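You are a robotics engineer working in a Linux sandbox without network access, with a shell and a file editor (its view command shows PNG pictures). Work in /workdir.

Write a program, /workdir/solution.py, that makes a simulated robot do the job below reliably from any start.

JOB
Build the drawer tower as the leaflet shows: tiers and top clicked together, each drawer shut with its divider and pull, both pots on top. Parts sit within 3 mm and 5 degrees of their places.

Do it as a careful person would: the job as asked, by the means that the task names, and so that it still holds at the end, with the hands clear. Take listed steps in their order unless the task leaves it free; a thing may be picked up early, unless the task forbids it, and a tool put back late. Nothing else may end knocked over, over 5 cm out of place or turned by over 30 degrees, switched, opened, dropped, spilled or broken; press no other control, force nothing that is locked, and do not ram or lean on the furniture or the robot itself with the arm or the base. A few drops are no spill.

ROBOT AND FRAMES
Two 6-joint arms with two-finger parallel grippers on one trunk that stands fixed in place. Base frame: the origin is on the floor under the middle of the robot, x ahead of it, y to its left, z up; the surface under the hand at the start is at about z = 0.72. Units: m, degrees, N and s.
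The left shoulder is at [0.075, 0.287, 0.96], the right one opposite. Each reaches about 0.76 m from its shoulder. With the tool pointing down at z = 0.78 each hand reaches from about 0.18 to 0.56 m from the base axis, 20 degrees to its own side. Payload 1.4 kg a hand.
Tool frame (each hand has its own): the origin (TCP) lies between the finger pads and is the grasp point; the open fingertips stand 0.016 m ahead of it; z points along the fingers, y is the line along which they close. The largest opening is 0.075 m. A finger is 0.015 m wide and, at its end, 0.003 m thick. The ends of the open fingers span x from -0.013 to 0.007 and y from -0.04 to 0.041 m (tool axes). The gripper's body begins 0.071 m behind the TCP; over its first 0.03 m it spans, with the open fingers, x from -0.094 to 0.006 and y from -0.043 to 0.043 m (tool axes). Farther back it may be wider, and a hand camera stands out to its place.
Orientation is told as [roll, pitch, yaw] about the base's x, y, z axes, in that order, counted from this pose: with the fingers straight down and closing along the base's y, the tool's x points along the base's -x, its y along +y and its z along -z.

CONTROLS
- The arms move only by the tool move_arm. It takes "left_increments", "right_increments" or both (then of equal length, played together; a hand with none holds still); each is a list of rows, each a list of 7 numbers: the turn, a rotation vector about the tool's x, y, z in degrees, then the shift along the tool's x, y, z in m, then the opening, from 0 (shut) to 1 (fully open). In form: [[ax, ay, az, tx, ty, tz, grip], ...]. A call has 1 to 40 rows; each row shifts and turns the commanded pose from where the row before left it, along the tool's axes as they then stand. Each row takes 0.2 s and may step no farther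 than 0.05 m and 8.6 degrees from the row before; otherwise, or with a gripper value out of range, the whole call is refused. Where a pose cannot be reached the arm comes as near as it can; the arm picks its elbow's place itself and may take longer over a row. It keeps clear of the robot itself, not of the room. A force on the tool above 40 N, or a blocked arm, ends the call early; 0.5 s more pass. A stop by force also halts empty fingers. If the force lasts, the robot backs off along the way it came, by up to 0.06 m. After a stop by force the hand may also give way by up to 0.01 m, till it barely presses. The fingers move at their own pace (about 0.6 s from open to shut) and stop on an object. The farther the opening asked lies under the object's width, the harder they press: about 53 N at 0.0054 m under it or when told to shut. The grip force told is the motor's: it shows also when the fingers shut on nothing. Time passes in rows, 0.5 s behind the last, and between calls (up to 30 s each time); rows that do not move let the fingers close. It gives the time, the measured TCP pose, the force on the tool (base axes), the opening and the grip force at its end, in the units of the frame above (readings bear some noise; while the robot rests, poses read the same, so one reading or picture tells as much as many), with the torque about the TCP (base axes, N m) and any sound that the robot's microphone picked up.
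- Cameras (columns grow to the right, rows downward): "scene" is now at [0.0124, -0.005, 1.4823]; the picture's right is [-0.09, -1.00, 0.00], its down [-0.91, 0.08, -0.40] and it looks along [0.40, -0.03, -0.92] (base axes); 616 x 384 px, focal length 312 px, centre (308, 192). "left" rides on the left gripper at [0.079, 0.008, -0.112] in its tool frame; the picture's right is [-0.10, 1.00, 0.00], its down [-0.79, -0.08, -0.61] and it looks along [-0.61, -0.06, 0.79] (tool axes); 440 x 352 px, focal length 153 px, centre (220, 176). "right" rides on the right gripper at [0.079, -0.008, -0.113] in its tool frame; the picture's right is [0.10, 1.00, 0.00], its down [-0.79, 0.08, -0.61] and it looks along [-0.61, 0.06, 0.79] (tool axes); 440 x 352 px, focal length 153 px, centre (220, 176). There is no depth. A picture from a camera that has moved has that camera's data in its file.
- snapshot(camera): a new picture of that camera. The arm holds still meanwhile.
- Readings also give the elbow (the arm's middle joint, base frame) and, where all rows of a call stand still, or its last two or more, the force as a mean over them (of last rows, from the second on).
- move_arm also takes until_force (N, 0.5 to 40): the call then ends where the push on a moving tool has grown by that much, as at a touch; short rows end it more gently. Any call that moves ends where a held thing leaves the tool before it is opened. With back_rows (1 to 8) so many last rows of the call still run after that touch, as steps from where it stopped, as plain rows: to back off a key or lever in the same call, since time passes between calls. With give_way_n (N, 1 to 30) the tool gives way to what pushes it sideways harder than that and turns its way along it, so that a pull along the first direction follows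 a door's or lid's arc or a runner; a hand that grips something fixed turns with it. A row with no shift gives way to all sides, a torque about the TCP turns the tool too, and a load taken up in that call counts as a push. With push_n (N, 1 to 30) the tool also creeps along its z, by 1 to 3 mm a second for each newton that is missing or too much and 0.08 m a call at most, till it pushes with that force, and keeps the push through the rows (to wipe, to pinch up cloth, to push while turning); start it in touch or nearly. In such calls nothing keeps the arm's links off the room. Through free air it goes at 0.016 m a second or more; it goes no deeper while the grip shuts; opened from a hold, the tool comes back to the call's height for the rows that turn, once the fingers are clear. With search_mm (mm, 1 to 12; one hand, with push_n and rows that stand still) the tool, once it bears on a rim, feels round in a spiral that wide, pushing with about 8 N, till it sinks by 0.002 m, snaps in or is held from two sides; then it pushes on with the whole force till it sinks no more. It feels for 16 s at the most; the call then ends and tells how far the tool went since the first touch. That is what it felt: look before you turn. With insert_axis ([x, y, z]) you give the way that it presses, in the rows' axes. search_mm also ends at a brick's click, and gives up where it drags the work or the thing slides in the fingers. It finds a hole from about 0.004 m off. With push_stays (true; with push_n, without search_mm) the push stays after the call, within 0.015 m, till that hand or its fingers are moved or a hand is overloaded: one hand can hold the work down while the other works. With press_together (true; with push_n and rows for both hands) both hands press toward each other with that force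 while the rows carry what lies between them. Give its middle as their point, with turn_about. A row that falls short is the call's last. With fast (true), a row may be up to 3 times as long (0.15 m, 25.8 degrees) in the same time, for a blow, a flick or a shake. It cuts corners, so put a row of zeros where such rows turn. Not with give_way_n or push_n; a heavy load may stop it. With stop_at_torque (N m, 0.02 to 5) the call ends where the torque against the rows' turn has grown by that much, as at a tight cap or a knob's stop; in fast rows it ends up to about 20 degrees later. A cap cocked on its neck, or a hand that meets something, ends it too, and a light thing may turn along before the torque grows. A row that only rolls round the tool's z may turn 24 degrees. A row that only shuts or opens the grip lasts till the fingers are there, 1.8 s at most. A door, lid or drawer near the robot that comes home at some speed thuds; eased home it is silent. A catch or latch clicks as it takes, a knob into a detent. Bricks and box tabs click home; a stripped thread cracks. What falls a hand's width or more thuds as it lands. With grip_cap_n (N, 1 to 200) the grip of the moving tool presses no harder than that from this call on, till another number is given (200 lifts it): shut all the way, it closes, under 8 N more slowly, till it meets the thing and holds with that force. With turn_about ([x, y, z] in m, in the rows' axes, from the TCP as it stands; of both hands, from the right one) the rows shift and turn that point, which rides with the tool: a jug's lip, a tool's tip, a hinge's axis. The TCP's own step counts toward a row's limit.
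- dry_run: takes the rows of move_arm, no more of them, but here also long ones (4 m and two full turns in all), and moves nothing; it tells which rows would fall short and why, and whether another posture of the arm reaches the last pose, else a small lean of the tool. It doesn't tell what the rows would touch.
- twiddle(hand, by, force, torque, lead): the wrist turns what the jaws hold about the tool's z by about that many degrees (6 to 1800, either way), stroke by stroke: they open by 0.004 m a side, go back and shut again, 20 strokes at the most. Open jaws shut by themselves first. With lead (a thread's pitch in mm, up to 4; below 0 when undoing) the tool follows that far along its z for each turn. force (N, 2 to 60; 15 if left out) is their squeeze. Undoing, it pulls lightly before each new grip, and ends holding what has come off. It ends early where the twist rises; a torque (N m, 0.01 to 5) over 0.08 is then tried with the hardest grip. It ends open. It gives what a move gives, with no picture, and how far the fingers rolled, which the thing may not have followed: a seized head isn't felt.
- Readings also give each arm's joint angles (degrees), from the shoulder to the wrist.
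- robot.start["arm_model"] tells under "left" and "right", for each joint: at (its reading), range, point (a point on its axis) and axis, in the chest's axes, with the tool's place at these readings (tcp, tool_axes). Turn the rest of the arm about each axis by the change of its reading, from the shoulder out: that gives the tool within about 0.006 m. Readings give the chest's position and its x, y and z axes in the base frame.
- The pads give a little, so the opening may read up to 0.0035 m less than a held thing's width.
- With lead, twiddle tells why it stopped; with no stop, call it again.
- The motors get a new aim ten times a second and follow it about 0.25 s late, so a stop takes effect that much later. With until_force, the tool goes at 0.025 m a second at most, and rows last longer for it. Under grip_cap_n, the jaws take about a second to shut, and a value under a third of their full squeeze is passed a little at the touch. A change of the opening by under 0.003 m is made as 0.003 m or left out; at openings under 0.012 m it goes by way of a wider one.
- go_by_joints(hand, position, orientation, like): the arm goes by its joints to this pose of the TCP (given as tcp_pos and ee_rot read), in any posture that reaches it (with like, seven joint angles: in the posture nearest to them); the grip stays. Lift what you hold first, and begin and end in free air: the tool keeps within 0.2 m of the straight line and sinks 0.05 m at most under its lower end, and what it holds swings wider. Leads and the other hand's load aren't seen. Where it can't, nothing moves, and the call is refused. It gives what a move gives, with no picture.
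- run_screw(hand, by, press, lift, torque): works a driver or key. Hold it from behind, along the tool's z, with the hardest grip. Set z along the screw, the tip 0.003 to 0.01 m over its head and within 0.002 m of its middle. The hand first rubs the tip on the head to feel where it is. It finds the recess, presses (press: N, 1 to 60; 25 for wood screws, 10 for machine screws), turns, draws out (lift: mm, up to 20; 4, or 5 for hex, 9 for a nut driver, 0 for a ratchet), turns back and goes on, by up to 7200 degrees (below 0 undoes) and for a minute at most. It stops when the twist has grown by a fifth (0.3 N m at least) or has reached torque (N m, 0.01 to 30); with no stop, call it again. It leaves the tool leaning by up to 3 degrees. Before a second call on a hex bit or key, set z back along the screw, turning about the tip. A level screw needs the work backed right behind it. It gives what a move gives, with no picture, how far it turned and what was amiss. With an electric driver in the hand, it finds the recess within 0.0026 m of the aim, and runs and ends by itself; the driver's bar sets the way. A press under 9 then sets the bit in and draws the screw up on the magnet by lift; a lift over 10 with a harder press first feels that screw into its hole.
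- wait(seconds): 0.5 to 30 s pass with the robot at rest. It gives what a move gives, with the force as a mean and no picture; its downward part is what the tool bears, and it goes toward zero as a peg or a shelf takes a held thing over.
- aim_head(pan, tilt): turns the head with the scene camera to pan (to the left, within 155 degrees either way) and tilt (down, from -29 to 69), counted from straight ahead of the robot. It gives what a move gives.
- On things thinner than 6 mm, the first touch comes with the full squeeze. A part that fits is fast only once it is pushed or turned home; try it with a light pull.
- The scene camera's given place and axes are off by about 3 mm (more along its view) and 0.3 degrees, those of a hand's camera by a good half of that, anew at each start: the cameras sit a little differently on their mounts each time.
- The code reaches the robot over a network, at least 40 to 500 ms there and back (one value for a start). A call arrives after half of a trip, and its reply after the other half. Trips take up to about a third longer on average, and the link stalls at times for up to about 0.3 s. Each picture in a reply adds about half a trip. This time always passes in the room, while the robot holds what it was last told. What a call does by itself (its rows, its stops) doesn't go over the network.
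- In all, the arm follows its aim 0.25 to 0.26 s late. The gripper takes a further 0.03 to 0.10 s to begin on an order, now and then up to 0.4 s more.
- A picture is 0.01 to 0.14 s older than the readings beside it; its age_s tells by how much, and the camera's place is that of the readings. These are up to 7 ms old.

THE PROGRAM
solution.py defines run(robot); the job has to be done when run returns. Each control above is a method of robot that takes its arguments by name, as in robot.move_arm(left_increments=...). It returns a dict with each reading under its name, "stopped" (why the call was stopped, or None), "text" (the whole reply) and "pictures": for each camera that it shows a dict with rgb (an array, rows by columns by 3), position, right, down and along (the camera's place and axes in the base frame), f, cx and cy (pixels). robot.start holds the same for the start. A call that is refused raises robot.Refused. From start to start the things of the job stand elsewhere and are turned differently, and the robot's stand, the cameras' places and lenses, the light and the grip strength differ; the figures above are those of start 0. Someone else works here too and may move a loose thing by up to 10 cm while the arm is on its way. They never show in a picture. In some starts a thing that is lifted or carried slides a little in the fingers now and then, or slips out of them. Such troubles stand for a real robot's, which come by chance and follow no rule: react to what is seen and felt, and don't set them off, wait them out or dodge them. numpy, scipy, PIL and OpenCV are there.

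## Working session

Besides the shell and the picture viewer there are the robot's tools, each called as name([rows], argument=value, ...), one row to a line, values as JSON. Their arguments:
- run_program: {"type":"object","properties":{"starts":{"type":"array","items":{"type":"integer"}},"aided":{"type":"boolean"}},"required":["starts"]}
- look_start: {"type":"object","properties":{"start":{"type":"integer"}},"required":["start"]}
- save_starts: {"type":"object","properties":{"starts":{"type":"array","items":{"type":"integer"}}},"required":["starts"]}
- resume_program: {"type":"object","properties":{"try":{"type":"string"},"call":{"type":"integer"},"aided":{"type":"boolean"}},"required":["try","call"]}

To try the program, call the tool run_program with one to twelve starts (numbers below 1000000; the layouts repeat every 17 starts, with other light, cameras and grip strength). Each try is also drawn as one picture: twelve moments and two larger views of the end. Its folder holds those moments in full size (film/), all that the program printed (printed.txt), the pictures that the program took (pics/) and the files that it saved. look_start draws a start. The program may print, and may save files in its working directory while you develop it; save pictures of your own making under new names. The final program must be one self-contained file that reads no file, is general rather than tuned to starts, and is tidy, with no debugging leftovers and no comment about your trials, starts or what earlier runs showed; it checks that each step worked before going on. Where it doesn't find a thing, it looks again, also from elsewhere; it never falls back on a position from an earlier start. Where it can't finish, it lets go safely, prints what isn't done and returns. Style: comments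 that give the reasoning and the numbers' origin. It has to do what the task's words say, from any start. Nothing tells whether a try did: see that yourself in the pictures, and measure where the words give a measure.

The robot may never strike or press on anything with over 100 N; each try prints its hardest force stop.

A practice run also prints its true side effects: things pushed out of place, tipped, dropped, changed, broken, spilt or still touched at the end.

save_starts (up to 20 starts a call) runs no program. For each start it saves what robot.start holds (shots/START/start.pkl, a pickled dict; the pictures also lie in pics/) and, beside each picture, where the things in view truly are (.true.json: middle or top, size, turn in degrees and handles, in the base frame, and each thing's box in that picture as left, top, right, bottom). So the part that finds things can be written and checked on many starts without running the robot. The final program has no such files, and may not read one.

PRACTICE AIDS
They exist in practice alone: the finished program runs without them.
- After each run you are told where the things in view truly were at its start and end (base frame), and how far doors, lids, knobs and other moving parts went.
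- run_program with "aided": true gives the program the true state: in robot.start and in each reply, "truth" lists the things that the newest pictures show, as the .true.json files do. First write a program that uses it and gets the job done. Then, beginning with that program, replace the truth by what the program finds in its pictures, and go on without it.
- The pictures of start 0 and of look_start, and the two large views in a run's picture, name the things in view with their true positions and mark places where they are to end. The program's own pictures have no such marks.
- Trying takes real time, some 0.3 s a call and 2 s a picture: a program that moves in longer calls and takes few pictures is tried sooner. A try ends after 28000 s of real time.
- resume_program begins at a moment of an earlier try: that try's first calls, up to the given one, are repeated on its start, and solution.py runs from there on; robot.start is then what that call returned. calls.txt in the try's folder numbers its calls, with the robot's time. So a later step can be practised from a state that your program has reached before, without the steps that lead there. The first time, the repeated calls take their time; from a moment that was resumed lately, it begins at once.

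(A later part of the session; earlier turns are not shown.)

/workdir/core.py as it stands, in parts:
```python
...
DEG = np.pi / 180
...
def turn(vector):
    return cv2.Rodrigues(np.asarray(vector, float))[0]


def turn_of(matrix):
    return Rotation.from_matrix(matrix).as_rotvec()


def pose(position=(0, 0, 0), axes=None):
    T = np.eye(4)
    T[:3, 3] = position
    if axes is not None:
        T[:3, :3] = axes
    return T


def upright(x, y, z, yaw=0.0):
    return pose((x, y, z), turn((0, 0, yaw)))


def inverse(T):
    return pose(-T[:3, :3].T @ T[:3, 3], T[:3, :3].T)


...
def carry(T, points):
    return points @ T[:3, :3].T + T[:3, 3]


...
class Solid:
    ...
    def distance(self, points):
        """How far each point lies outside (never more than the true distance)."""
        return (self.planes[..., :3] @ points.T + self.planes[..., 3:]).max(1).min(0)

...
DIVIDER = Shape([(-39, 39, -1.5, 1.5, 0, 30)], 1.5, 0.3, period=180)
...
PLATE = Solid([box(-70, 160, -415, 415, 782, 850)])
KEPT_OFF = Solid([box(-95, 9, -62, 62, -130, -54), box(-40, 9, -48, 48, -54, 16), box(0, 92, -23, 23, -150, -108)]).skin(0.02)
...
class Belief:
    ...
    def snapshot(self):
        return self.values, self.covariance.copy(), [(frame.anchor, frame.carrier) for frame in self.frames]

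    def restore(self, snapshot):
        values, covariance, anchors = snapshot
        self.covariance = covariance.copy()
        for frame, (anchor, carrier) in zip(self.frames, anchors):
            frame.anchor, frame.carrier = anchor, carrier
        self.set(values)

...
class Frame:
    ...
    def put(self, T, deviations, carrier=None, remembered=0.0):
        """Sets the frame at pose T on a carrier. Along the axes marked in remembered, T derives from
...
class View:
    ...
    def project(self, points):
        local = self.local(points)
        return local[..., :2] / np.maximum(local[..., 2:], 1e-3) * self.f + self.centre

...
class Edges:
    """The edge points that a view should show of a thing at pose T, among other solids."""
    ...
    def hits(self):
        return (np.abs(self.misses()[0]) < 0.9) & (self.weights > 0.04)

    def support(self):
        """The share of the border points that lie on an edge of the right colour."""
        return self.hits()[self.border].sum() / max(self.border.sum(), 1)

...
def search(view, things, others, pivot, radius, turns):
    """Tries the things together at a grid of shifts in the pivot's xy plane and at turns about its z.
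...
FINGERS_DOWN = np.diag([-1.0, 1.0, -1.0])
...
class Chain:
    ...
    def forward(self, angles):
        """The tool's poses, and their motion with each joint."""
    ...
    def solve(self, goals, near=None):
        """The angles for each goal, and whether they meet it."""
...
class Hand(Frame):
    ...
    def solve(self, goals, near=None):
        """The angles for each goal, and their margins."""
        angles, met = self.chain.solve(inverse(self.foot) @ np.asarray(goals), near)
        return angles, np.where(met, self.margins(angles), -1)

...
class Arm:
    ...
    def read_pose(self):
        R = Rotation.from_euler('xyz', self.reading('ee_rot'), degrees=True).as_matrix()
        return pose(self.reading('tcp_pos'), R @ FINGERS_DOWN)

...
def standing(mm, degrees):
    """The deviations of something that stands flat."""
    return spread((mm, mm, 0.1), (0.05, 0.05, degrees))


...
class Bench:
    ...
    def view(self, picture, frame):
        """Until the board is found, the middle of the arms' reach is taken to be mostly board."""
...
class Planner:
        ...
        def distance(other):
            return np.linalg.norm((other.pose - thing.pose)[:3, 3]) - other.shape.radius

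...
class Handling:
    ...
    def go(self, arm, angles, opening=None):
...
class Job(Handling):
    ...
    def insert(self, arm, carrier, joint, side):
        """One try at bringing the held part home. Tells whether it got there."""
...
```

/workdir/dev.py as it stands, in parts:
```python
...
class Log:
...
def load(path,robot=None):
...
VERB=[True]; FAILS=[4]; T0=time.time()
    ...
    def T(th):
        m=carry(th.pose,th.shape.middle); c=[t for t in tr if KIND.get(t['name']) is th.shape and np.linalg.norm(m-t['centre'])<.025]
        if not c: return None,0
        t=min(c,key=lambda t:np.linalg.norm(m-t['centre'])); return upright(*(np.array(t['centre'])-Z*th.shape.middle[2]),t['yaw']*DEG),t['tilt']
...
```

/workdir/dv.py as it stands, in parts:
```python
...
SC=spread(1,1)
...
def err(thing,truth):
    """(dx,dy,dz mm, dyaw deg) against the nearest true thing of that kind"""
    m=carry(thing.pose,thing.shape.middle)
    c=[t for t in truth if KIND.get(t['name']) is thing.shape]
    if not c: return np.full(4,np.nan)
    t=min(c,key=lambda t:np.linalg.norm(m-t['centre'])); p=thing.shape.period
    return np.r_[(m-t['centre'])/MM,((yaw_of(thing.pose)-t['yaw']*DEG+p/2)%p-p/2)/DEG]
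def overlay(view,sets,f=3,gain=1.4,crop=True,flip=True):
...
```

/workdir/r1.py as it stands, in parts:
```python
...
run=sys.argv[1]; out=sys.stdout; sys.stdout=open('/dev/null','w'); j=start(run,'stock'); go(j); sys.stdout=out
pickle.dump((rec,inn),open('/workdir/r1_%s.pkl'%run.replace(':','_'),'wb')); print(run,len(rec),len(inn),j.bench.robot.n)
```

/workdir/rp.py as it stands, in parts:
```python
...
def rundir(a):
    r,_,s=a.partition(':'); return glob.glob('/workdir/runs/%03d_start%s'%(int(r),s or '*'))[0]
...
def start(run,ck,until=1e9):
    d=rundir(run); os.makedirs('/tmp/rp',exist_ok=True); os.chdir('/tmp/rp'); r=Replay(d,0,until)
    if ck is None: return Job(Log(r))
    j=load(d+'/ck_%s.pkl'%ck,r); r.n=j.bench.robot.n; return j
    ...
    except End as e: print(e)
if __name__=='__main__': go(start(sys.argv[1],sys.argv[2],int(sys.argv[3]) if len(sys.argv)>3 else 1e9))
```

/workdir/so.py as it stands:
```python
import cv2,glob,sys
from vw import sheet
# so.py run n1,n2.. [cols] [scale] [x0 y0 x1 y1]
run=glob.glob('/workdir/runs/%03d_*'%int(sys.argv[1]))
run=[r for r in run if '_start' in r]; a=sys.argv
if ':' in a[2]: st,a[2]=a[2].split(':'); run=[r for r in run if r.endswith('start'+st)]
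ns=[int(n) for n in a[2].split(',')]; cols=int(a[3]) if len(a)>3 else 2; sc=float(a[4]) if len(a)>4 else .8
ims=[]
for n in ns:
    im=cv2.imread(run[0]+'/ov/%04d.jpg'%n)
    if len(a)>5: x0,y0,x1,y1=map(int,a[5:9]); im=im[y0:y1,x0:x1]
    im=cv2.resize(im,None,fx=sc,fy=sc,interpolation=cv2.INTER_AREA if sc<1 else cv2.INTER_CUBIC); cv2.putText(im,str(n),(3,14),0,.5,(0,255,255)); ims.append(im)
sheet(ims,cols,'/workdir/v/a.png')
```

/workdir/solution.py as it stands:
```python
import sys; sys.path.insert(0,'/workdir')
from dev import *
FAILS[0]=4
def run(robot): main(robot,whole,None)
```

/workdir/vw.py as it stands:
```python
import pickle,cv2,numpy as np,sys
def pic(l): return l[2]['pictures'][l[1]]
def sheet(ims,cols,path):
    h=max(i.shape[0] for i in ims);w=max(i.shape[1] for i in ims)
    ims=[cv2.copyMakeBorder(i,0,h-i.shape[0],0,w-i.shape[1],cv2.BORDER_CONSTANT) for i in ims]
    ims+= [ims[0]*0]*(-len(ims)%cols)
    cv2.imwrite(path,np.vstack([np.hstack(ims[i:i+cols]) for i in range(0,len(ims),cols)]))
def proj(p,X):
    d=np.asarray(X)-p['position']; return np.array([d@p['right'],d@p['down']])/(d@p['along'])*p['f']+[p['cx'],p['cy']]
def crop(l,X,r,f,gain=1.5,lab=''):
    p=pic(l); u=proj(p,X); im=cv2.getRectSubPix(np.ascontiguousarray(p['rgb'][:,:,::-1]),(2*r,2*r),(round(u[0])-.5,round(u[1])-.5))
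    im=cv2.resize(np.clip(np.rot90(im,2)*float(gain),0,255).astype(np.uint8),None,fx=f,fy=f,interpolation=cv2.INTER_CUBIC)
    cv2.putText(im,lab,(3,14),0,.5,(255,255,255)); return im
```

```bash
cd /workdir && cat > r2.py <<'E'
from dev import *
for s in sys.argv[1:]:
    rec,inn=pickle.load(open('r1_%s.pkl'%s.replace(':','_'),'rb'))
    for side in('left','right'):
        R=[r for r in rec if r[1]==side]; H=np.array([r[2] for r in R]); B=np.array([r[3] for r in R])/DEG; E=np.array([r[4] for r in R])/SC
        fit=[np.polyfit(H[:,k],B[:,k],1) for k in range(6)]
        print(s,side,len(R),'lag',np.array([f[0] for f in fit]).round(2),'bias',np.array([f[1] for f in fit]).round(2),'res',np.array([np.std(B[:,k]-np.polyval(fit[k],H[:,k])) for k in range(6)]).round(2),'miss',np.percentile(np.linalg.norm(E[:,:3],axis=1),(50,90,99)).round(1))
    I=np.array([i[1] for i in inn]); print('   innov rms',np.sqrt((I**2).mean(0)).round(2),'sd',np.array([i[2] for i in inn]).mean(0).round(2),'post',np.array([i[3] for i in inn]).mean(0).round(2),'max',np.abs(I).max(0).round(1))
E
python3 r2.py 38:230 38:226 38:232 38:229 38:228 38:233
```

```text
38:230 left 72 lag [0.18 0.48 0.41 0.26 0.15 0.19] bias [ 0.05 -0.29  0.41 -0.32  0.08  0.16] res [0.17 0.33 0.59 0.39 0.18 0.22] miss [1.9 3.5 6. ]
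38:230 right 121 lag [0.16 0.41 0.21 0.19 0.16 0.17] bias [ 0.07 -0.11  0.02 -0.08  0.01  0.11] res [0.21 0.33 0.45 0.3  0.18 0.24] miss [1.8 3.8 9.9]
   innov rms [0.59 0.71 0.29 0.07 0.07 0.14] sd [1.31 1.32 0.8  0.16 0.17 0.71] post [0.42 0.39 0.73 0.13 0.13 0.18] max [1.9 2.8 1.1 0.2 0.2 0.7]
38:226 left 60 lag [0.17 0.39 0.33 0.3  0.22 0.22] bias [-0.09 -0.06 -0.02 -0.12  0.14  0.06] res [0.12 0.2  0.3  0.22 0.18 0.19] miss [1.8 2.9 3.5]
38:226 right 114 lag [0.16 0.39 0.33 0.27 0.17 0.19] bias [ 0.12 -0.34  0.39 -0.26  0.02  0.14] res [0.31 0.35 0.48 0.33 0.19 0.31] miss [1.4 2.7 4.6]
   innov rms [0.55 0.48 0.17 0.05 0.07 0.15] sd [1.36 1.4  1.   0.17 0.17 0.78] post [0.49 0.49 0.95 0.14 0.14 0.25] max [1.2 1.8 0.5 0.1 0.2 0.6]
38:232 left 74 lag [0.15 0.38 0.39 0.37 0.21 0.17] bias [-0.03 -0.23 -0.11 -0.02 -0.06 -0.12] res [0.16 0.4  0.69 0.45 0.17 0.26] miss [1.9 3.8 6. ]
38:232 right 98 lag [0.17 0.42 0.26 0.26 0.21 0.23] bias [ 0.02 -0.1  -0.07  0.07 -0.   -0.07] res [0.21 0.29 0.49 0.39 0.16 0.23] miss [1.6 3.  4.5]
   innov rms [0.61 0.63 0.19 0.05 0.07 0.12] sd [1.27 1.28 0.83 0.16 0.16 0.69] post [0.41 0.38 0.77 0.12 0.13 0.18] max [1.5 1.9 0.7 0.1 0.2 0.4]
38:229 left 44 lag [0.14 0.41 0.36 0.27 0.18 0.19] bias [ 0.   -0.02 -0.27  0.19 -0.03 -0.  ] res [0.1  0.26 0.44 0.31 0.2  0.15] miss [1.3 2.4 4. ]
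38:229 right 113 lag [0.16 0.34 0.27 0.26 0.16 0.2 ] bias [ 0.04 -0.11 -0.28  0.26 -0.11 -0.06] res [0.13 0.24 0.27 0.22 0.16 0.18] miss [1.4 2.5 4.7]
   innov rms [0.57 0.73 0.23 0.06 0.07 0.1 ] sd [1.32 1.3  0.89 0.17 0.17 0.72] post [0.45 0.43 0.83 0.13 0.14 0.21] max [1.8 3.4 0.8 0.2 0.2 0.4]
38:228 left 37 lag [0.15 0.47 0.19 0.24 0.16 0.22] bias [ 0.03 -0.08 -0.16  0.07 -0.01 -0.01] res [0.11 0.28 0.42 0.26 0.21 0.14] miss [1.9 3.3 4. ]
38:228 right 59 lag [0.19 0.36 0.15 0.16 0.21 0.23] bias [ 0.06 -0.04 -0.07  0.01 -0.09 -0.1 ] res [0.19 0.22 0.32 0.29 0.13 0.17] miss [1.5 2.5 3.3]
   innov rms [0.47 0.57 0.19 0.06 0.05 0.14] sd [1.36 1.34 0.91 0.16 0.17 0.76] post [0.44 0.41 0.85 0.12 0.13 0.22] max [1.  2.  0.5 0.2 0.1 0.4]
38:233 left 75 lag [0.14 0.44 0.27 0.25 0.18 0.13] bias [ 0.03  0.   -0.31  0.21 -0.    0.24] res [0.17 0.3  0.53 0.32 0.15 0.27] miss [1.9 3.1 5.3]
38:233 right 64 lag [0.15 0.36 0.32 0.25 0.2  0.18] bias [ 0.11 -0.01 -0.24  0.16 -0.06  0.18] res [0.22 0.2  0.29 0.23 0.14 0.3 ] miss [1.4 2.4 3.9]
   innov rms [0.53 1.03 0.27 0.07 0.07 0.15] sd [1.32 1.34 0.96 0.16 0.16 0.74] post [0.42 0.4  0.91 0.13 0.13 0.22] max [2.  3.7 0.8 0.2 0.2 0.4]
```

```bash
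cd /workdir && cat > r3.py <<'E'
from rp import *
for run,ns in (('38:225',[300]),('38:228',[225,231,232]),('38:233',[20,237,238,375,376])):
    d=rundir(run); j=load(d+'/ck_stock.pkl'); calls={c[0]:c for c in pickle.load(open(d+'/calls.pkl','rb'))}
    for n in ns:
        _,name,kw,r=calls[n]; side='left' if 'left_increments' in kw else 'right'; arm=j.bench.arms[side=='right']; arm.reply=r; T=arm.read_pose()
        P=carry(T,KEPT_OFF); dist=PLATE.distance(P); 
        print(run,n,side,r[side+'_tcp_pos'],r[side+'_ee_rot'],r[side+'_joint angles'],r[side+'_gripper_width'],'dist %.1f'%(dist.min()/MM),'at',(KEPT_OFF[dist.argmin()]/MM).round(),P[dist.argmin()])
        print('    ',[l for l in r['text'].split('\n') if 'reach' in l][0][:330])
E
python3 r3.py; python3 so.py 38 227:295,301 2 0.8; grep -n "dry" *.py | head
```

```text
38:225 300 left [0.2949, 0.1297, 0.7626] [0.8, -14.5, -0.8] [36.2, 22.3, 0.0, 132.9, 13.3, 99.0, 34.6] 0.0559 dist 14.4 at [  92.    0. -129.] [0.174 0.13  0.864]
     left hand out of reach, approached as far as the arm can: row 5 (row 5: the arm would meet the robot's body; short by 0.005 m and 0.0 degrees)
38:228 225 left [0.2003, 0.3428, 0.8791] [1.9, -0.2, -2.0] [-11.0, -14.8, 0.0, 140.8, 53.3, 91.8, -13.1] 0.017 dist 29.6 at [  9. -48.  -2.] [0.19  0.295 0.879]
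     left hand out of reach, approached as far as the arm can: row 19 (row 19: the arm would meet the robot's body; short by 0.016 m and 0.0 degrees)
38:228 231 left [0.1939, 0.3438, 0.8109] [1.9, 0.9, -1.9] [-11.6, -4.2, 0.0, 151.2, 33.4, 92.0, -13.5] 0.017 dist 23.1 at [  9. -48.  16.] [0.183 0.297 0.793]
     left hand out of reach, approached as far as the arm can: row 2 (row 2: the arm would meet the robot's body; short by 0.014 m and 0.0 degrees)
38:228 232 left [0.194, 0.3438, 0.8109] [1.9, 0.9, -1.9] [-11.6, -4.1, 0.0, 151.2, 33.4, 92.0, -13.5] 0.017 dist 23.2 at [  9. -48.  16.] [0.183 0.297 0.793]
     left hand out of reach, approached as far as the arm can: row 1 (row 1: the arm would meet the robot's body; short by 0.01 m and 0.0 degrees)
38:233 20 right [0.2423, -0.0047, 0.8052] [0.1, -2.6, 101.5] [62.1, 32.0, 0.0, 104.5, 41.6, 88.3, -39.4] 0.0167 dist 12.0 at [-60.  62. -54.] [0.17  0.04  0.862]
     right hand out of reach, approached as far as the arm can: row 16 (row 16: the arm would meet the robot's body; short by 0.007 m and 0.0 degrees)
38:233 237 left [0.2073, 0.3942, 0.8295] [1.8, -3.5, 36.6] [-31.8, -3.7, 0.0, 144.4, 36.0, 92.1, 4.8] 0.0169 dist 11.1 at [  9.  48. -19.] [0.171 0.426 0.849]
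     left hand out of reach, approached as far as the arm can: row 12 (row 12: the arm would meet the robot's body; short by 0.003 m and 7.0 degrees)
38:233 238 left [0.2073, 0.3942, 0.8295] [1.8, -3.5, 36.6] [-31.8, -3.7, 0.0, 144.4, 36.0, 92.1, 4.8] 0.0169 dist 11.1 at [  9.  48. -19.] [0.171 0.426 0.849]
     left hand out of reach, approached as far as the arm can: row 1 (row 1: the arm would meet the robot's body; short by 0.013 m and 0.0 degrees)
38:233 375 left [0.3463, -0.0593, 0.9046] [7.9, 21.3, 52.3] [38.7, 51.7, 0.0, 53.9, 82.4, 68.7, 88.0] 0.0391 dist 139.8 at [ 9. 48. 16.] [ 0.3   -0.038  0.899]
     left hand out of reach, approached as far as the arm can: row 7 (row 7: joint 4 at its end (1 is at the shoulder); short by 0.005 m and 0.0 degrees)
38:233 376 left [0.3448, -0.0587, 0.9059] [8.0, 21.3, 52.4] [38.8, 51.4, 0.0, 54.2, 82.5, 68.7, 88.1] 0.0391 dist 138.2 at [ 9. 48. 16.] [ 0.298 -0.038  0.901]
     left hand out of reach, approached as far as the arm can: row 2 (row 2: joint 4 at its end (1 is at the shoulder); short by 0.007 m and 1.0 degrees)
core.py:236:# The plate that carries both arms, in the base frame, and what the robot keeps off it (dry_run tells).
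dev.py:13:            extra=[l for l in r.get('text','').split('\n') if l and not l.startswith(('left_','right_','clock','chest','head','left joints','right joints'))] if name not in('snapshot','dry_run') else []
```

View /workdir/v/a.png

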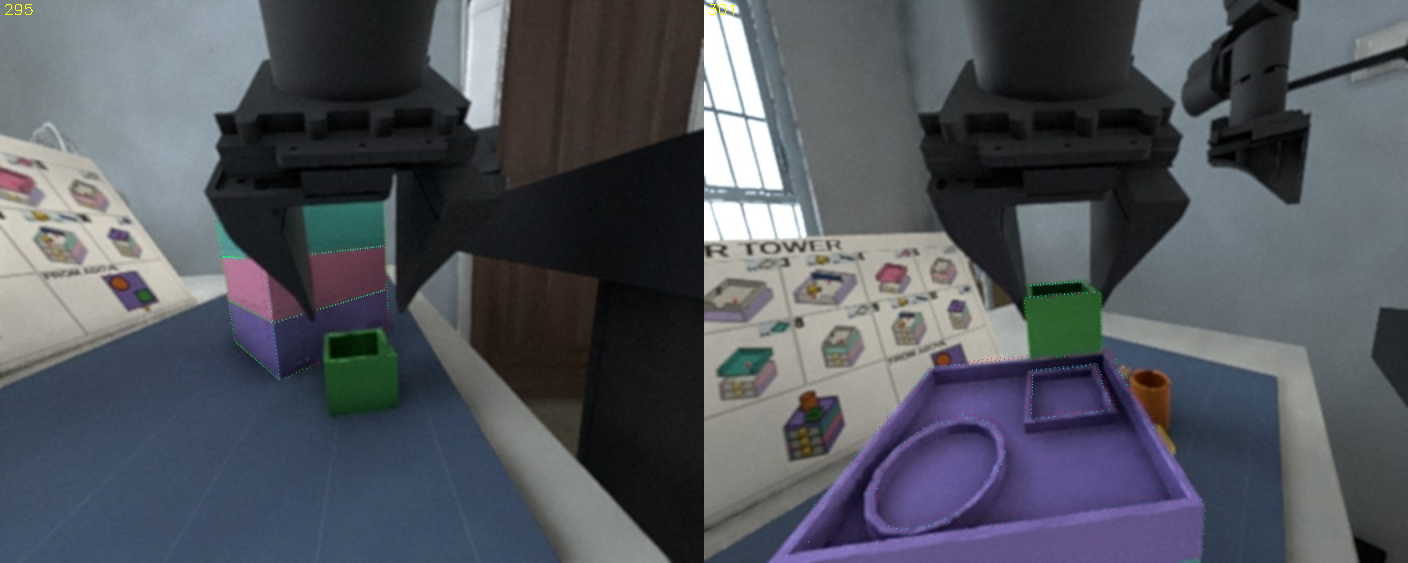

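```bash
cd /workdir && ls -t runs | head -70 | tr '\n' ' '; grep -l dry_run runs/*/solution.py; cat $(grep -l dry_run runs/*/solution.py | tail -1) | head -60; cat t10.py | head -40
```

```text
038_start221 038_start226 038_start224 038_start232 038_start225 038_start233 038_start230 038_start231 038_start234 038_start229 038_start227 038_start228 037_start208 036_start207 035_start204 035_start206 035_start208 035_start207 034_start1 033_start1 032_start1 031_start1 030_start1 029_start1 028_start1 027_start1 026_start1 025_start1 024_start1 023_start1 022_start1 021_start0 020_start0 019_start0 018_start0 017_start0 016_start0 015_start0 014_start0 013_start0 012_start0 011_start0 010_start0 008_start0 008_start7 007_start0 007_start7 007_start3 006_start0 005_start0 004_start0 003_start0 002_start1 runs/010_start0/solution.py
runs/025_start1/solution.py
runs/028_start1/solution.py
runs/029_start1/solution.py
import sys; sys.path.insert(0,'/workdir')
from dev import *
import re
def f(j):
    b=j.bench; arm=b.arms[1]; r=b.robot; D=[]
    def lim(z,lean,yaw,g=.5,y=-.22):
        R=turn(lean*DEG*Y)@turn(yaw*DEG*Z)@FINGERS_DOWN
        T0=arm.read_pose(); Ts=[pose((.28-.004*k,y,z),R) for k in range(40)]
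        steps=[inverse(a)@c for a,c in zip([T0]+Ts,Ts)]
        t=r.dry_run(right_increments=[np.r_[np.degrees(turn_of(T[:3,:3])),T[:3,3],g].tolist() for T in steps])['text']
        m=re.search(r'rows? (\d+)',t); x=Ts[int(m.group(1))-1][0,3] if m else .12
        D.append((z,lean,yaw,g,y,x,t)); return '%3.0f%s'%(x*1e3,' ' if 'body' in t else '?')
    for lean in (0,15,30,40):
        for z in (.742,.77,.80,.83,.87,.91):
            print(lean,z,*[lim(z,lean,yaw) for yaw in (0,15,30,45,65,90)])
    for g in (0,1): print('g',g,*[lim(.77,30,yaw,g) for yaw in (0,15,30,45,65,90)])
    for y in (-.1,-.3,-.38): print('y',y,*[lim(.77,30,yaw,y=y) for yaw in (0,15,30,45,65,90)])
    print(D[20][-1][-300:])
    pickle.dump(D,open('D.pkl','wb'))
def run(robot): main(robot,f,'/workdir/runs/024_start1/ck_stock.pkl')
from dev import *
import re
from scipy.optimize import minimize
D=[(float(a),int(b),int(c),float(d)+.0025) for a,b,c,d in re.findall(r'([\d.]+) (\d+) (-?\d+) x ([\d.]+) clear \S+ True',open('runs/025_start1/log.txt').read()) if int(c)>90]
D+=[(z,l,yw,x+.002) for z,l,yw,g,y,x,t in pickle.load(open(glob.glob('runs/029*/D.pkl')[0],'rb')) if g==.5 and y==-.22 and 'body' in t and z<.88]
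E_=[(a,b) for a in range(8) for b in range(a) if bin(a^b).count('1')==1]
def limit(p):
    z1,w,bx,bz,cx,cw,cz,fw,fx,back=p
    C=[box(back,bx,-w,w,-215,bz),box(0,cx,-cw,cw,-150,cz),box(-40,fx,-fw,fw,-60,16)]
    S=np.vstack([np.linspace(c[a],c[b],40) for c in C for a,b in E_])*MM; out=[]
    for z,l,yw,x in D:
        q=carry(pose((0,0,z),turn(l*DEG*Y)@turn(yw*DEG*Z)@FINGERS_DOWN),S); m=(q[:,2]>.78)&(q[:,2]<z1*MM)
        out.append(.16-q[m,0].min() if m.any() else .1)
    return np.array(out)
obs=np.array([d[3] for d in D])
f=lambda p:np.abs(limit(p)-obs).mean()*1e3
best=min((minimize(f,[z1,62,9,-60,95,22,-98,45,9,-90],method='Nelder-Mead',options=dict(maxfev=900,adaptive=True)) for z1 in (848,856,865)),key=lambda r:r.fun)
print(best.x.round(),best.fun); r=(limit(best.x)-obs)*1e3; print(r[:6].round()); print(r[6:].reshape(-1,6).round().astype(int).tolist())
```

```bash
cd /workdir && cat > solution.py <<'E'
import sys; sys.path.insert(0,'/workdir')
from dev import *
import re
def f(j):
    b=j.bench; arm=b.arms[0]; r=b.robot; D=[]; rng=np.random.default_rng(1)
    j.go(arm,arm.hand.solve([pose((.32,.3,.9),FINGERS_DOWN)])[0][0])
    T0=arm.chain.forward(arm.aim)[0]
    while len(D)<500:
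        y=rng.uniform(.05,.5); z=rng.choice([rng.uniform(.74,.85),rng.uniform(.74,1.02)]); yaw=rng.uniform(-130,130); lean=rng.choice([0,0,15,-15,30,-30,42,-42])
        R=turn(yaw*DEG*Z)@FINGERS_DOWN@turn(lean*DEG*Y)
        Ts=np.array([pose((.31-.004*k,y,z),R) for k in range(40)])
        q,met=arm.chain.solve(Ts); lim=arm.chain.limits; ok=met&(np.minimum(q-lim[:,0],lim[:,1]-q).min(1)>3*DEG)
        if not ok[:12].all(): continue
        n=len(ok) if ok.all() else ok.argmin(); Ts=Ts[:n]
        steps=[inverse(a)@c for a,c in zip([T0,*Ts],Ts)]
        try: t=r.dry_run(left_increments=[np.r_[np.degrees(turn_of(T[:3,:3])),T[:3,3],.3].tolist() for T in steps])['text']
        except robot_.Refused as e: print(e); continue
        D.append((Ts,q[:n],t))
        if len(D)<8: print(t)
    pickle.dump(D,open('D.pkl','wb'))
def run(robot):
    global robot_; robot_=robot
    j=Job(Log(robot)); j.bench.board=upright(.4,0,.726); f(j)
E
```

```text
(no output)
```

run_program(starts=[1], aided=true)

```text
start 1: the program ran to its end; ended at 87 s after 501 calls; force stops 0; side effects: none; picture: runs/039_start1/film.png
truly, at the start (base frame, m): drawer tier middle [0.428, -0.024, 0.751], turned -89.0 degrees; drawer pull middle [0.296, -0.273, 0.736], turned 97.0 degrees; small drawer middle [0.311, 0.165, 0.743], turned 35.0 degrees; drawer divider middle [0.491, -0.323, 0.741], turned -89.0 degrees; drawer pull middle [0.199, -0.228, 0.736], turned -104.0 degrees; small drawer middle [0.255, -0.084, 0.743], turned -85.0 degrees; drawer divider middle [0.439, -0.324, 0.741], turned -89.0 degrees; drawer divider middle [0.387, -0.325, 0.741], turned -89.0 degrees; drawer pull middle [0.308, -0.373, 0.736], turned 168.0 degrees; small drawer middle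 [0.226, 0.316, 0.743], turned 169.0 degrees; pen cup middle [0.286, -0.184, 0.756], turned -69.0 degrees; clip pot middle [0.31, 0.048, 0.743], turned 12.0 degrees; drawer tier middle [0.466, 0.338, 0.751], turned 29.0 degrees; drawer tier middle [0.492, 0.112, 0.751], turned 84.0 degrees; top tray middle [0.486, -0.184, 0.736], turned 37.0 degrees; work board middle [0.358, -0.026, 0.727], turned -89.0 degrees
truly, at the end (base frame, m): drawer tier middle [0.428, -0.024, 0.751], turned -89.0 degrees; drawer pull middle [0.296, -0.273, 0.736], turned 97.0 degrees; small drawer middle [0.311, 0.165, 0.743], turned 35.0 degrees; drawer divider middle [0.491, -0.323, 0.741], turned -89.0 degrees; drawer pull middle [0.199, -0.228, 0.736], turned -104.0 degrees; small drawer middle [0.255, -0.084, 0.743], turned -85.0 degrees; drawer divider middle [0.439, -0.324, 0.741], turned -89.0 degrees; drawer divider middle [0.387, -0.325, 0.741], turned -89.0 degrees; drawer pull middle [0.308, -0.373, 0.736], turned 168.0 degrees; small drawer middle [0.226, 0.316, 0.743], turned 169.0 degrees; pen cup middle [0.286, -0.184, 0.756], turned -69.0 degrees; clip pot middle [0.31, 0.048, 0.743], turned 12.0 degrees; drawer tier middle [0.466, 0.338, 0.751], turned 29.0 degrees; drawer tier middle [0.492, 0.112, 0.751], turned 84.0 degrees; top tray middle [0.486, -0.184, 0.736], turned 37.0 degrees; work board middle [0.358, -0.026, 0.727], turned -89.0 degrees
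left hand would fall short: row 13, 14, 15, 16, 17, 18 (row 13: the arm would meet the robot's body; short by 0.007 m and 0.0 degrees; no clear posture reaches the last pose from here; it does with the tool turned by [-15.0, 17.0, -20.0] degrees about the base axes)
left hand would fall short: row 11, 12, 13, 14, 15, 16, 17, 18, 19, 20, 21, 22, 23, 24, 25, 26, 27, 28, 29, 30, 31, 32, 33, 34, 35, 36, 37, 38, 39, 40 (row 11: the arm would meet the robot's body; short by 0.005 m and 0.0 degrees; no clear posture reaches the last pose from here)
left hand would fall short: row 29, 30, 31, 32, 33, 34, 35, 36, 37, 38, 39, 40 (row 29: the arm would meet the robot's body; short by 0.007 m and 0.0 degrees; no clear posture reaches the last pose from here)
left hand would fall short: row 28, 29, 30, 31, 32, 33, 34, 35, 36, 37, 38, 39, 40 (row 28: the arm would meet the robot's body; short by 0.003 m and 0.0 degrees; no clear posture reaches the last pose from here)
left hand would fall short: row 19, 20, 21, 22, 23, 24, 25, 26, 27, 28, 29, 30, 31, 32, 33, 34, 35, 36, 37, 38, 39, 40 (row 19: the arm would meet the robot's body; short by 0.006 m and 0.0 degrees; no clear posture reaches the last pose from here)
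left hand would fall short: row 37, 38, 39, 40 (row 37: the arm would meet the robot's body; short by 0.004 m and 0.0 degrees; no clear posture reaches the last pose from here; it does with the tool turned by [-7.0, 13.0, 0.0] degrees about the base axes)
left hand would fall short: row 37, 38, 39, 40 (row 37: the arm would meet the robot's body; short by 0.004 m and 0.0 degrees; no clear posture reaches the last pose from here; it does with the tool turned by [-15.0, 0.0, 0.0] degrees about the base axes)
```

```bash
cd /workdir && cut -c1-420 runs/039_start1/printed.txt | head -30
```

```text
left hand would fall short: row 13, 14, 15, 16, 17, 18 (row 13: the arm would meet the robot's body; short by 0.007 m and 0.0 degrees; no clear posture reaches the last pose from here; it does with the tool turned by [-15.0, 17.0, -20.0] degrees about the base axes)
left hand would fall short: row 11, 12, 13, 14, 15, 16, 17, 18, 19, 20, 21, 22, 23, 24, 25, 26, 27, 28, 29, 30, 31, 32, 33, 34, 35, 36, 37, 38, 39, 40 (row 11: the arm would meet the robot's body; short by 0.005 m and 0.0 degrees; no clear posture reaches the last pose from here)
left hand would fall short: row 29, 30, 31, 32, 33, 34, 35, 36, 37, 38, 39, 40 (row 29: the arm would meet the robot's body; short by 0.007 m and 0.0 degrees; no clear posture reaches the last pose from here)
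left hand would fall short: row 28, 29, 30, 31, 32, 33, 34, 35, 36, 37, 38, 39, 40 (row 28: the arm would meet the robot's body; short by 0.003 m and 0.0 degrees; no clear posture reaches the last pose from here)
left hand would fall short: row 19, 20, 21, 22, 23, 24, 25, 26, 27, 28, 29, 30, 31, 32, 33, 34, 35, 36, 37, 38, 39, 40 (row 19: the arm would meet the robot's body; short by 0.006 m and 0.0 degrees; no clear posture reaches the last pose from here)
left hand would fall short: row 37, 38, 39, 40 (row 37: the arm would meet the robot's body; short by 0.004 m and 0.0 degrees; no clear posture reaches the last pose from here; it does with the tool turned by [-7.0, 13.0, 0.0] degrees about the base axes)
left hand would fall short: row 37, 38, 39, 40 (row 37: the arm would meet the robot's body; short by 0.004 m and 0.0 degrees; no clear posture reaches the last pose from here; it does with the tool turned by [-15.0, 0.0, 0.0] degrees about the base axes)
```

```bash
cd /workdir && cat > t11.py <<'E'
from dev import *
import re
D=pickle.load(open('runs/039_start1/D.pkl','rb'))
def first(t):
    m=re.search(r'short: row (\d+)',t); return int(m.group(1))-1 if m else None
def pred(Ts,f):
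    hit=[f(T) for T in Ts]; return hit.index(True) if any(hit) else None
if __name__=='__main__':
  print(len(D),sum('body' in d[2] for d in D),sum(first(d[2]) is not None and 'body' not in d[2] for d in D))
  rows=[]
  for Ts,q,t in D:
    k=first(t)
    if k is not None and 'body' not in t: continue
    p=pred(Ts,lambda T:((lambda P:((P>PLATE.low-.003)&(P<PLATE.high+.003)).all(1).any())(carry(T,KEPT_OFF))))
    kk=len(Ts) if k is None else k; pp=len(Ts) if p is None else p; T=Ts[min(kk,len(Ts)-1)]
    R=T[:3,:3]; rows.append((4*(pp-kk),*T[:3,3]*1e3,*(q[min(kk,len(Ts)-1)]/DEG),*carry(T,np.array([.079,0,-.112]))*1e3))
  rows=np.array(rows); print(np.histogram(rows[:,0],[-200,-20,-10,-6,-2,2,6,10,20,200]))
  np.set_printoptions(precision=0)
  print(rows[rows[:,0]>7][np.argsort(-rows[rows[:,0]>7][:,0])][:70].round().astype(int))
  print(rows[rows[:,0]<-9].round().astype(int))
E
python3 t11.py
```

```text
500 406 9
(array([ 16,  32,  42,  92, 161,  35,  20,  24,  69]), array([-200,  -20,  -10,   -6,   -2,    2,    6,   10,   20,  200]))
[[ 140  310  436  836  -34   -8  156   -8   76  -16  180  406  867]
 [ 104  254  329  976   -6  -49  141   46   94    5  123  301 1007]
 [  76  226  435  895  -36  -30  148   32   96   11  144  341  953]
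 [  76  250  321  749   -4   20  144   16   90   -8  171  326  861]
 [  76  226  302  930    0  -28  136   57   91    3  121  295 1017]
 [  76  226  447  907  -44  -41  155   25   85   -5  119  367  937]
 [  68  250   62  749   47   35  117   28   90   36  172   77  861]
 [  68  250  109  748   38   29  129   22   90   51  173   91  860]
 [  60  210  328  895  -11  -30  145   51   85  -18  106  343  982]
 [  56  206  421  776  -59   48  113   58   73   20  207  437  912]
 [  56  238  359  840  -22  -31  162   20   82  -14  114  347  897]
 [  56  206  292  945    3  -33  135   63   90   -1  101  300 1033]
 [  52  250  260  815   15  -23  165    8   96   11  126  265  873]
 [  52  246  109  745   43   31  126   23   90   18  174  142  857]
 [  52  202  279  905    8  -17  136   61   90    1  124  290 1017]
 [  48  230  262  836   13  -17  153   31   95   21  126  246  924]
 [  48  198  251  874   31  -17  143   53   90  -41  174  326  986]
 [  44  194  451  753  -51   20  142   18   90   15  162  379  865]
 [  44  270  240  855   48    5  142   42  119  -72  277  251  991]
 [  44  242  218  816   26  -22  165    7   95    8  123  254  873]
 [  44  194  309  881   15  -31  150   61   90  -90  215  385  993]
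 [  40  190  261  936   -1  -36  139   77   90  105  212  185 1048]
 [  40  190  403  955    8  -31  143   72  120  -82  190  416 1092]
 [  40  190  314  912  -26  -33  144   70   90   87  220  241 1024]
 [  40  190  379  875  -48  -21  146   60   60 -101  112  476  932]
 [  36  206  467  819  -49    1  141   37   75  -89  125  535  907]
 [  36  194  322  917   26  -31  145   74  131  101  154  195  947]
 [  36  186  285  892  -11  -28  146   62   90   62  162  210 1004]
 [  36  186  306  881  -17  -53  157   53   69  -41   76  364  939]
 [  36  258  176  805   43    9  139   32   90  -77  296  245  917]
 [  36  186  489  756  -46   19  142   19   90  -64  111  514  868]
 [  32  242  264  848    2  -48  170   18   75  -17  120  320  878]
 [  32  182  277  878  -28  -45  158   61   48  -82  107  387  909]
 [  32  182  488  795  -57    4  146   21   78  -54   77  485  883]
 [  32  182  464  869  -50  -30  154   26   98   14  131  350  926]
 [  32  182  270  893   51  -25  148   64  103  -63  202  313 1021]
 [  32  234  195  824   34  -22  163   10   96   11  118  241  881]
 [  32  182  268  914   14  -32  141   75   76 -107  235  359 1002]
 [  32  254  274  804   -4   -5  154   31   90  112  289  203  916]
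 [  32  182  302  928   -1  -37  140   70  104   64  139  206 1016]
 [  32  182  295  919    3  -33  141   76  105  104  201  191 1007]
 [  32  182  490  780  -47   14  141   25   90  -64  106  513  892]
 [  28  250  148  775   39   11  145    9   90    0  168  213  863]
 [  28  206  315  795   -6    1  151   28   90    0  127  307  907]
 [  28  178  312  914   50   -2  143   72  117  -35  177  296 1050]
 [  28  218  413  827  -31  -25  163   14   99   16  138  318  884]
 [  28  178  308  902  -20  -28  143   64   90   47  147  236 1014]
 [  28  214  281  830   10   -5  146   39   90  -10  139  308  942]
 [  28  222   96  753   43   25  134   21   90   66  149   65  865]
 [  28  178  471  839  -55  -25  160   15   91    2  110  366  897]
 [  28  178  228  918   13  -33  142   71   90   95  167  150 1030]
 [  28  178  156  936   11  -36  149   61   61  102  178  143 1072]
 [  28  178  265  912   50  -21  142   69  102  -52  189  311 1041]
 [  28  178  260  917   69  -16  144   71  113  -48  185  270 1053]
 [  24  174  352  903  -61  -55  155   64   51  -65   43  376  934]
 [  24  194  250  766   16    7  155   18   90   15  115  251  878]
 [  24  242   76  810   58   21  121   38   90  -52  268  151  922]
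 [  24  210  197  795   35   -6  156   17   98   33  105  199  883]
 [  24  174  337  898   -2  -27  144   63   90  -49  120  395 1010]
 [  24  238  263  803   25   -2  151   31   90  -75  252  340  915]
 [  24  174  467  825  -46    2  141   37   90  -54   96  478  937]
 [  20  170  374  908  -34  -33  143   66   75  -75   91  444  996]
 [  20  170  240  917   29  -34  141   72  105   88  115  150 1005]
 [  20  222  438  817  -62   10  140   37   76   66  251  401  945]
 [  20  198  419  844  -45   14  127   54   88    9  170  380  972]
 [  20  214  336  844  -17   -7  144   43   90   14  147  295  956]
 [  20  202  222  821   26   -2  146   36   90   10  126  244  933]
 [  20  310  452  798  -35    8  146    0   77  -24  187  436  855]
 [  20  170  303  893  -43   -4  142   67   72   34  168  291 1029]
 [  16  226  412  770  -61   46  119   50   65   32  223  428  906]]
[[ -28  262  280  780  -15   -3  168   -7   53  -56  174  381  811]
 [ -12  198  389  799    6   32  136   44  118  -37  208  376  935]
 [ -12  238  204  795    9  -11  169   -4   56  -49  185  327  825]
 [ -40  270  124  743   57   30  135   20  132   96  165   42  773]
 [ -12  190  174  786    9   37  131   44   61   38  203  184  922]
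 [ -12  238  374  783  -45   13  147   35   50 -112  174  491  814]
 [ -16  234  156  744   25   18  170  -40   61  -38  191  283  774]
 [ -20  282  123  763   39   14  152  -16   93    4  179  193  821]
 [ -28  182  217  887  -32  -19  161   55   51   64  179  233 1023]
 [ -28  234  399  767  -53   11  157   11   48  -88  126  477  797]
 [ -16  206  370  836  -10  -12  150   48  119  103  250  254  893]
 [ -12  210   85  843   55    4  132   36   77  -60  256  179  930]
 [ -24  274  104  764   42   16  162  -40   89   -1  177  195  794]
 [ -12  266  258  831   50   21  140   39  128  -59  259  244  967]
 [ -12  182  109  790   32   31  127   42   67   48  170  104  927]
 [ -12  206  258  867   54    3  142   56  113  -46  209  270 1004]
 [ -12  270  304  843  -43   10  151   31   49   73  262  318  979]
 [ -12  278  109  781   56   28  123   41  130  109  188   10  811]
 [ -36  234  246  750   56   43  136   30  122  -44  229  231  886]
 [ -16  234  103  766   40   12  166  -36   72  -22  185  227  796]
 [ -12  186   86  781   53   48   99   63   83   12  176   94  917]
 [ -20  234  201  811   12  -20  169    2   58  -44  174  321  842]
 [ -12  178  298  794   -8   39  126   57   85    5  194  302  930]
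 [ -36  154  323  885  -37    4  137   68   81   16  147  313 1021]
 [ -28  234  284  741  -42   42  150   10   53   57  229  299  878]
 [ -16  254  185  799   59   39  120   52  120  -40  249  169  935]
 [ -24  258  215  789    9   -8  171  -17   63  -35  175  320  819]
 [ -40  246  309  753   37   25  161   -1  120  -80  252  320  890]
 [ -28  266  184  770   21    6  172  -37   73  -20  175  282  800]
 [ -12  194  242  794   -9   23  141   40   71   36  186  233  930]
 [ -28  266  183  792   22   -6  170  -24   74  -19  174  279  823]
 [ -32  258  261  760  -34   33  161   -9   48   82  250  275  896]
 [ -12  254  447  765  -27   10  169  -36  111   26  187  332  795]
 [ -12  182  209  799   30   31  126   53   85    8  170  213  936]
 [ -12  210  100  831   43   -1  143   26   62  -64  255  216  889]
 [ -16  158  344  776  -14   42  128   52   95   -6  174  346  912]
 [ -12  210  380  823  -13   -6  149   45  119  107  268  270  880]
 [ -16  158  421  794  -36   15  141   37   97  -27  111  415  923]
 [ -40  230  375  808  -48  -11  162   20   49  -76  115  444  839]
 [ -12  298  127  748   41   22  160  -43  101   13  175  180  779]
 [ -12  194  291  832  -15    3  144   47   82   29  161  257  960]
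 [ -12  282  295  780   20    3  163   -6  128   59  189  200  810]
 [ -16  274  369  825   21    3  167    1  131 -104  265  355  962]
 [ -40  246  361  742   19   30  170  -26  119 -102  252  372  878]
 [ -12  210  101  848   62    7  129   44   90  -66  259  163  960]
 [ -12  210  435  746  -42   14  153    8   76  -70  118  486  834]
 [ -12  194  317  836  -23   20  131   58   81   15  185  309  972]
 [ -24  242  203  750   21    8  167  -20   73  -32  173  307  807]]
```

```bash
cd /workdir && cat > t12.py <<'E'
from t11 import *
from scipy.optimize import minimize
j=load('runs/038_start230/ck_stock.pkl'); print(j.bench.arms[0].chain.points[:3])
S=[]
for Ts,q,t in D:
    k=first(t); body=k is not None and 'body' in t
    if k==0 and not body: continue
    if body: short=float(re.search(r'short by ([\d.]+)',t).group(1)); x=Ts[k][0,3]+(.002 if k else short)
    else: x=Ts[-1 if k is None else k-1][0,3]
    T=Ts[0].copy(); T[0,3]=0; S.append((T,x,body))
TS=np.array([s[0] for s in S]); obs=np.array([s[1] for s in S]); body=np.array([s[2] for s in S])
E_=[(a,b) for a in range(8) for b in range(a) if bin(a^b).count('1')==1]
def boxes(p):
    z1,y1,r,w,bx,bz,back,fw,fx,fback,cx,cw,cz,ctop=p
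    return [box(back,bx,-w,w,-130,bz),box(fback,fx,-fw,fw,bz,16),box(0,cx,-cw,cw,ctop,cz)]
def limit(p):
    z1,y1,r=p[:3]*MM
    P=np.vstack([np.linspace(c[a],c[b],8) for c in boxes(p) for a,b in E_])*MM
    q=P@TS[:,:3,:3].swapaxes(1,2)+TS[:,None,:3,3]
    a=np.where((q[...,2]>.782)&(q[...,2]<z1)&(q[...,1]<y1),.16-q[...,0],0)
    h=r*r-(q[...,1]-.3)**2; b=np.where((h>0)&(q[...,2]>.8),.06+np.sqrt(np.abs(h))-q[...,0],0)
    return np.maximum(a,b).max(1)
def res(p):
    r=(limit(p)-obs)*1e3; return np.where(body,r,np.maximum(r,0))
f=lambda p:(lambda r:np.where(r<0,-3*r,r).clip(0,90).mean())(res(np.array(p)))
p0=[853,418,60,62,9,-54,-95,48,9,-40,92,23,-108,-150]; print(f(p0))
best=None
rng=np.random.default_rng(0)
for i in range(4):
    x0=np.array(p0 if best is None else best.x,float)
    r=minimize(f,x0,method='Nelder-Mead',options=dict(maxfev=900,adaptive=True,initial_simplex=x0+np.vstack([np.zeros(14),rng.normal(0,7,(14,14))])))
    if best is None or r.fun<best.fun: best=r
    print(best.x.round(),best.fun)
r=res(best.x); print(np.histogram(r,[-200,-20,-10,-6,-2,2,6,10,20,200])[0])
for i in np.argsort(r)[:12]: print(r[i].round(),obs[i].round(3),TS[i][1:3,3],(carry(TS[i],np.array([.079,0,-.112]))+obs[i]*X).round(3))
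E
time python3 t12.py
```

```text
[[0.06  0.3   0.919]
 [0.079 0.293 0.96 ]
 [0.155 0.267 1.212]]
15.165167638280993
[ 862.  431.   63.   64.    7.  -42.  -92.   49.    7.  -46.   91.   24. -108. -140.] 8.567600200043088
[ 862.  435.   61.   65.    7.  -40.  -90.   47.    7.  -47.   93.   21. -108. -138.] 8.381712955618076
[ 863.  435.   62.   65.    7.  -41.  -89.   48.    7.  -46.   94.   20. -109. -139.] 8.323961744274284
[ 863.  435.   61.   65.    7.  -41.  -89.   48.    8.  -45.   93.   19. -109. -139.] 8.279650684908399
[  3   6  11  34 201 121  39  40  38]
-46.0 0.368 [0.054 0.792] [0.234 0.053 0.822]
-40.0 0.363 [0.094 0.787] [0.23  0.086 0.817]
-27.0 0.212 [0.197 0.795] [0.107 0.199 0.883]
-17.0 0.317 [0.452 0.798] [0.194 0.436 0.855]
-15.0 0.326 [0.108 0.781] [0.204 0.133 0.839]
-14.0 0.325 [0.329 0.742] [0.201 0.337 0.8  ]
-11.0 0.208 [0.227 0.817] [0.137 0.261 0.929]
-11.0 0.322 [0.187 0.785] [0.199 0.167 0.842]
-10.0 0.319 [0.325 0.744] [0.201 0.286 0.801]
-9.0 0.204 [0.381 0.826] [0.141 0.333 0.938]
-9.0 0.192 [0.233 0.768] [0.113 0.227 0.88 ]
-8.0 0.288 [0.453 0.763] [0.192 0.409 0.851]
real	0m15.219s
user	0m10.198s
sys	0m5.177s
```

```bash
cd /workdir && cat > r4.py <<'E'
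from rp import *
import dev
dev.save=lambda *a:None
ims=[]
_a=Bench.adopt; _m=Bench.match
def match(s,view,thing,spot,radius):
    r=_m(s,view,thing,spot,radius)
    if thing.shape is DIVIDER and radius==.012:
        before=s.belief.snapshot(); thing.put(r[1],standing(5,6)); e=fit(view,[thing],s.solids_besides).get(thing)
        print('  match n=%d score %.2f'%(s.robot.n,r[0]),'support %.2f hits %.2f border %d whole %.2f'%(e.support(),e.hits().mean(),e.border.sum(),e.hits().sum()/len(Edges(view,thing,thing.pose,[]))),err(thing,s.robot.truth))
        c=view.project(carry(thing.pose,DIVIDER.middle)).astype(int); sl=np.s_[max(c[1]-50,0):c[1]+50,max(c[0]-30,0):c[0]+30]; f=5
        o=overlay(view,[e],f,crop=False,flip=False)[sl[0].start*f:sl[0].stop*f,sl[1].start*f:sl[1].stop*f]
        sh=np.dstack([view.share['blue'],view.share['board'],view.share['wood']])[sl]*255
        ims.append(np.hstack([o,cv2.resize(sh.astype(np.uint8),None,fx=f,fy=f,interpolation=cv2.INTER_NEAREST)])); s.belief.restore(before)
    return r
Bench.match=match; VERB[0]=False
j=start(sys.argv[1],sys.argv[2],int(sys.argv[3])); go(j); sheet(ims[:4],2,'/workdir/v/a.png')
E
python3 r4.py 38:226 s6 205
```

```text
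STEP divider [ 0.439 -0.276] n=190
  match n=192 score 0.68 support 0.86 hits 0.60 border 84 whole 0.46 [ 5.827 -2.55   0.001 -0.152]
 survey n=192 1 wanted; not met: ['divider']
  match n=194 score 0.68 support 0.98 hits 0.58 border 50 whole 0.33 [ 4.613 -1.301  0.     0.053]
 survey n=194 1 wanted; not met: ['divider']
  match n=196 score 0.82 support 0.83 hits 0.62 border 90 whole 0.44 [ 4.674 -1.782 -0.003  0.186]
 survey n=196 1 wanted; not met: ['divider']
SETBACK n=196 the divider is not in its place ['build_in', 'fetch', 'take', 'inspect']
 survey n=200 1 wanted; not met: []
STEP divider [ 0.437 -0.276] n=200
  match n=202 score 0.87 support 0.82 hits 0.53 border 85 whole 0.40 [ 5.831 -2.974  0.001  0.505]
 survey n=202 1 wanted; not met: ['divider']
  match n=204 score 0.81 support 0.98 hits 0.56 border 47 whole 0.30 [ 4.281 -2.159  0.     0.967]
 survey n=204 1 wanted; not met: ['divider']
end
```

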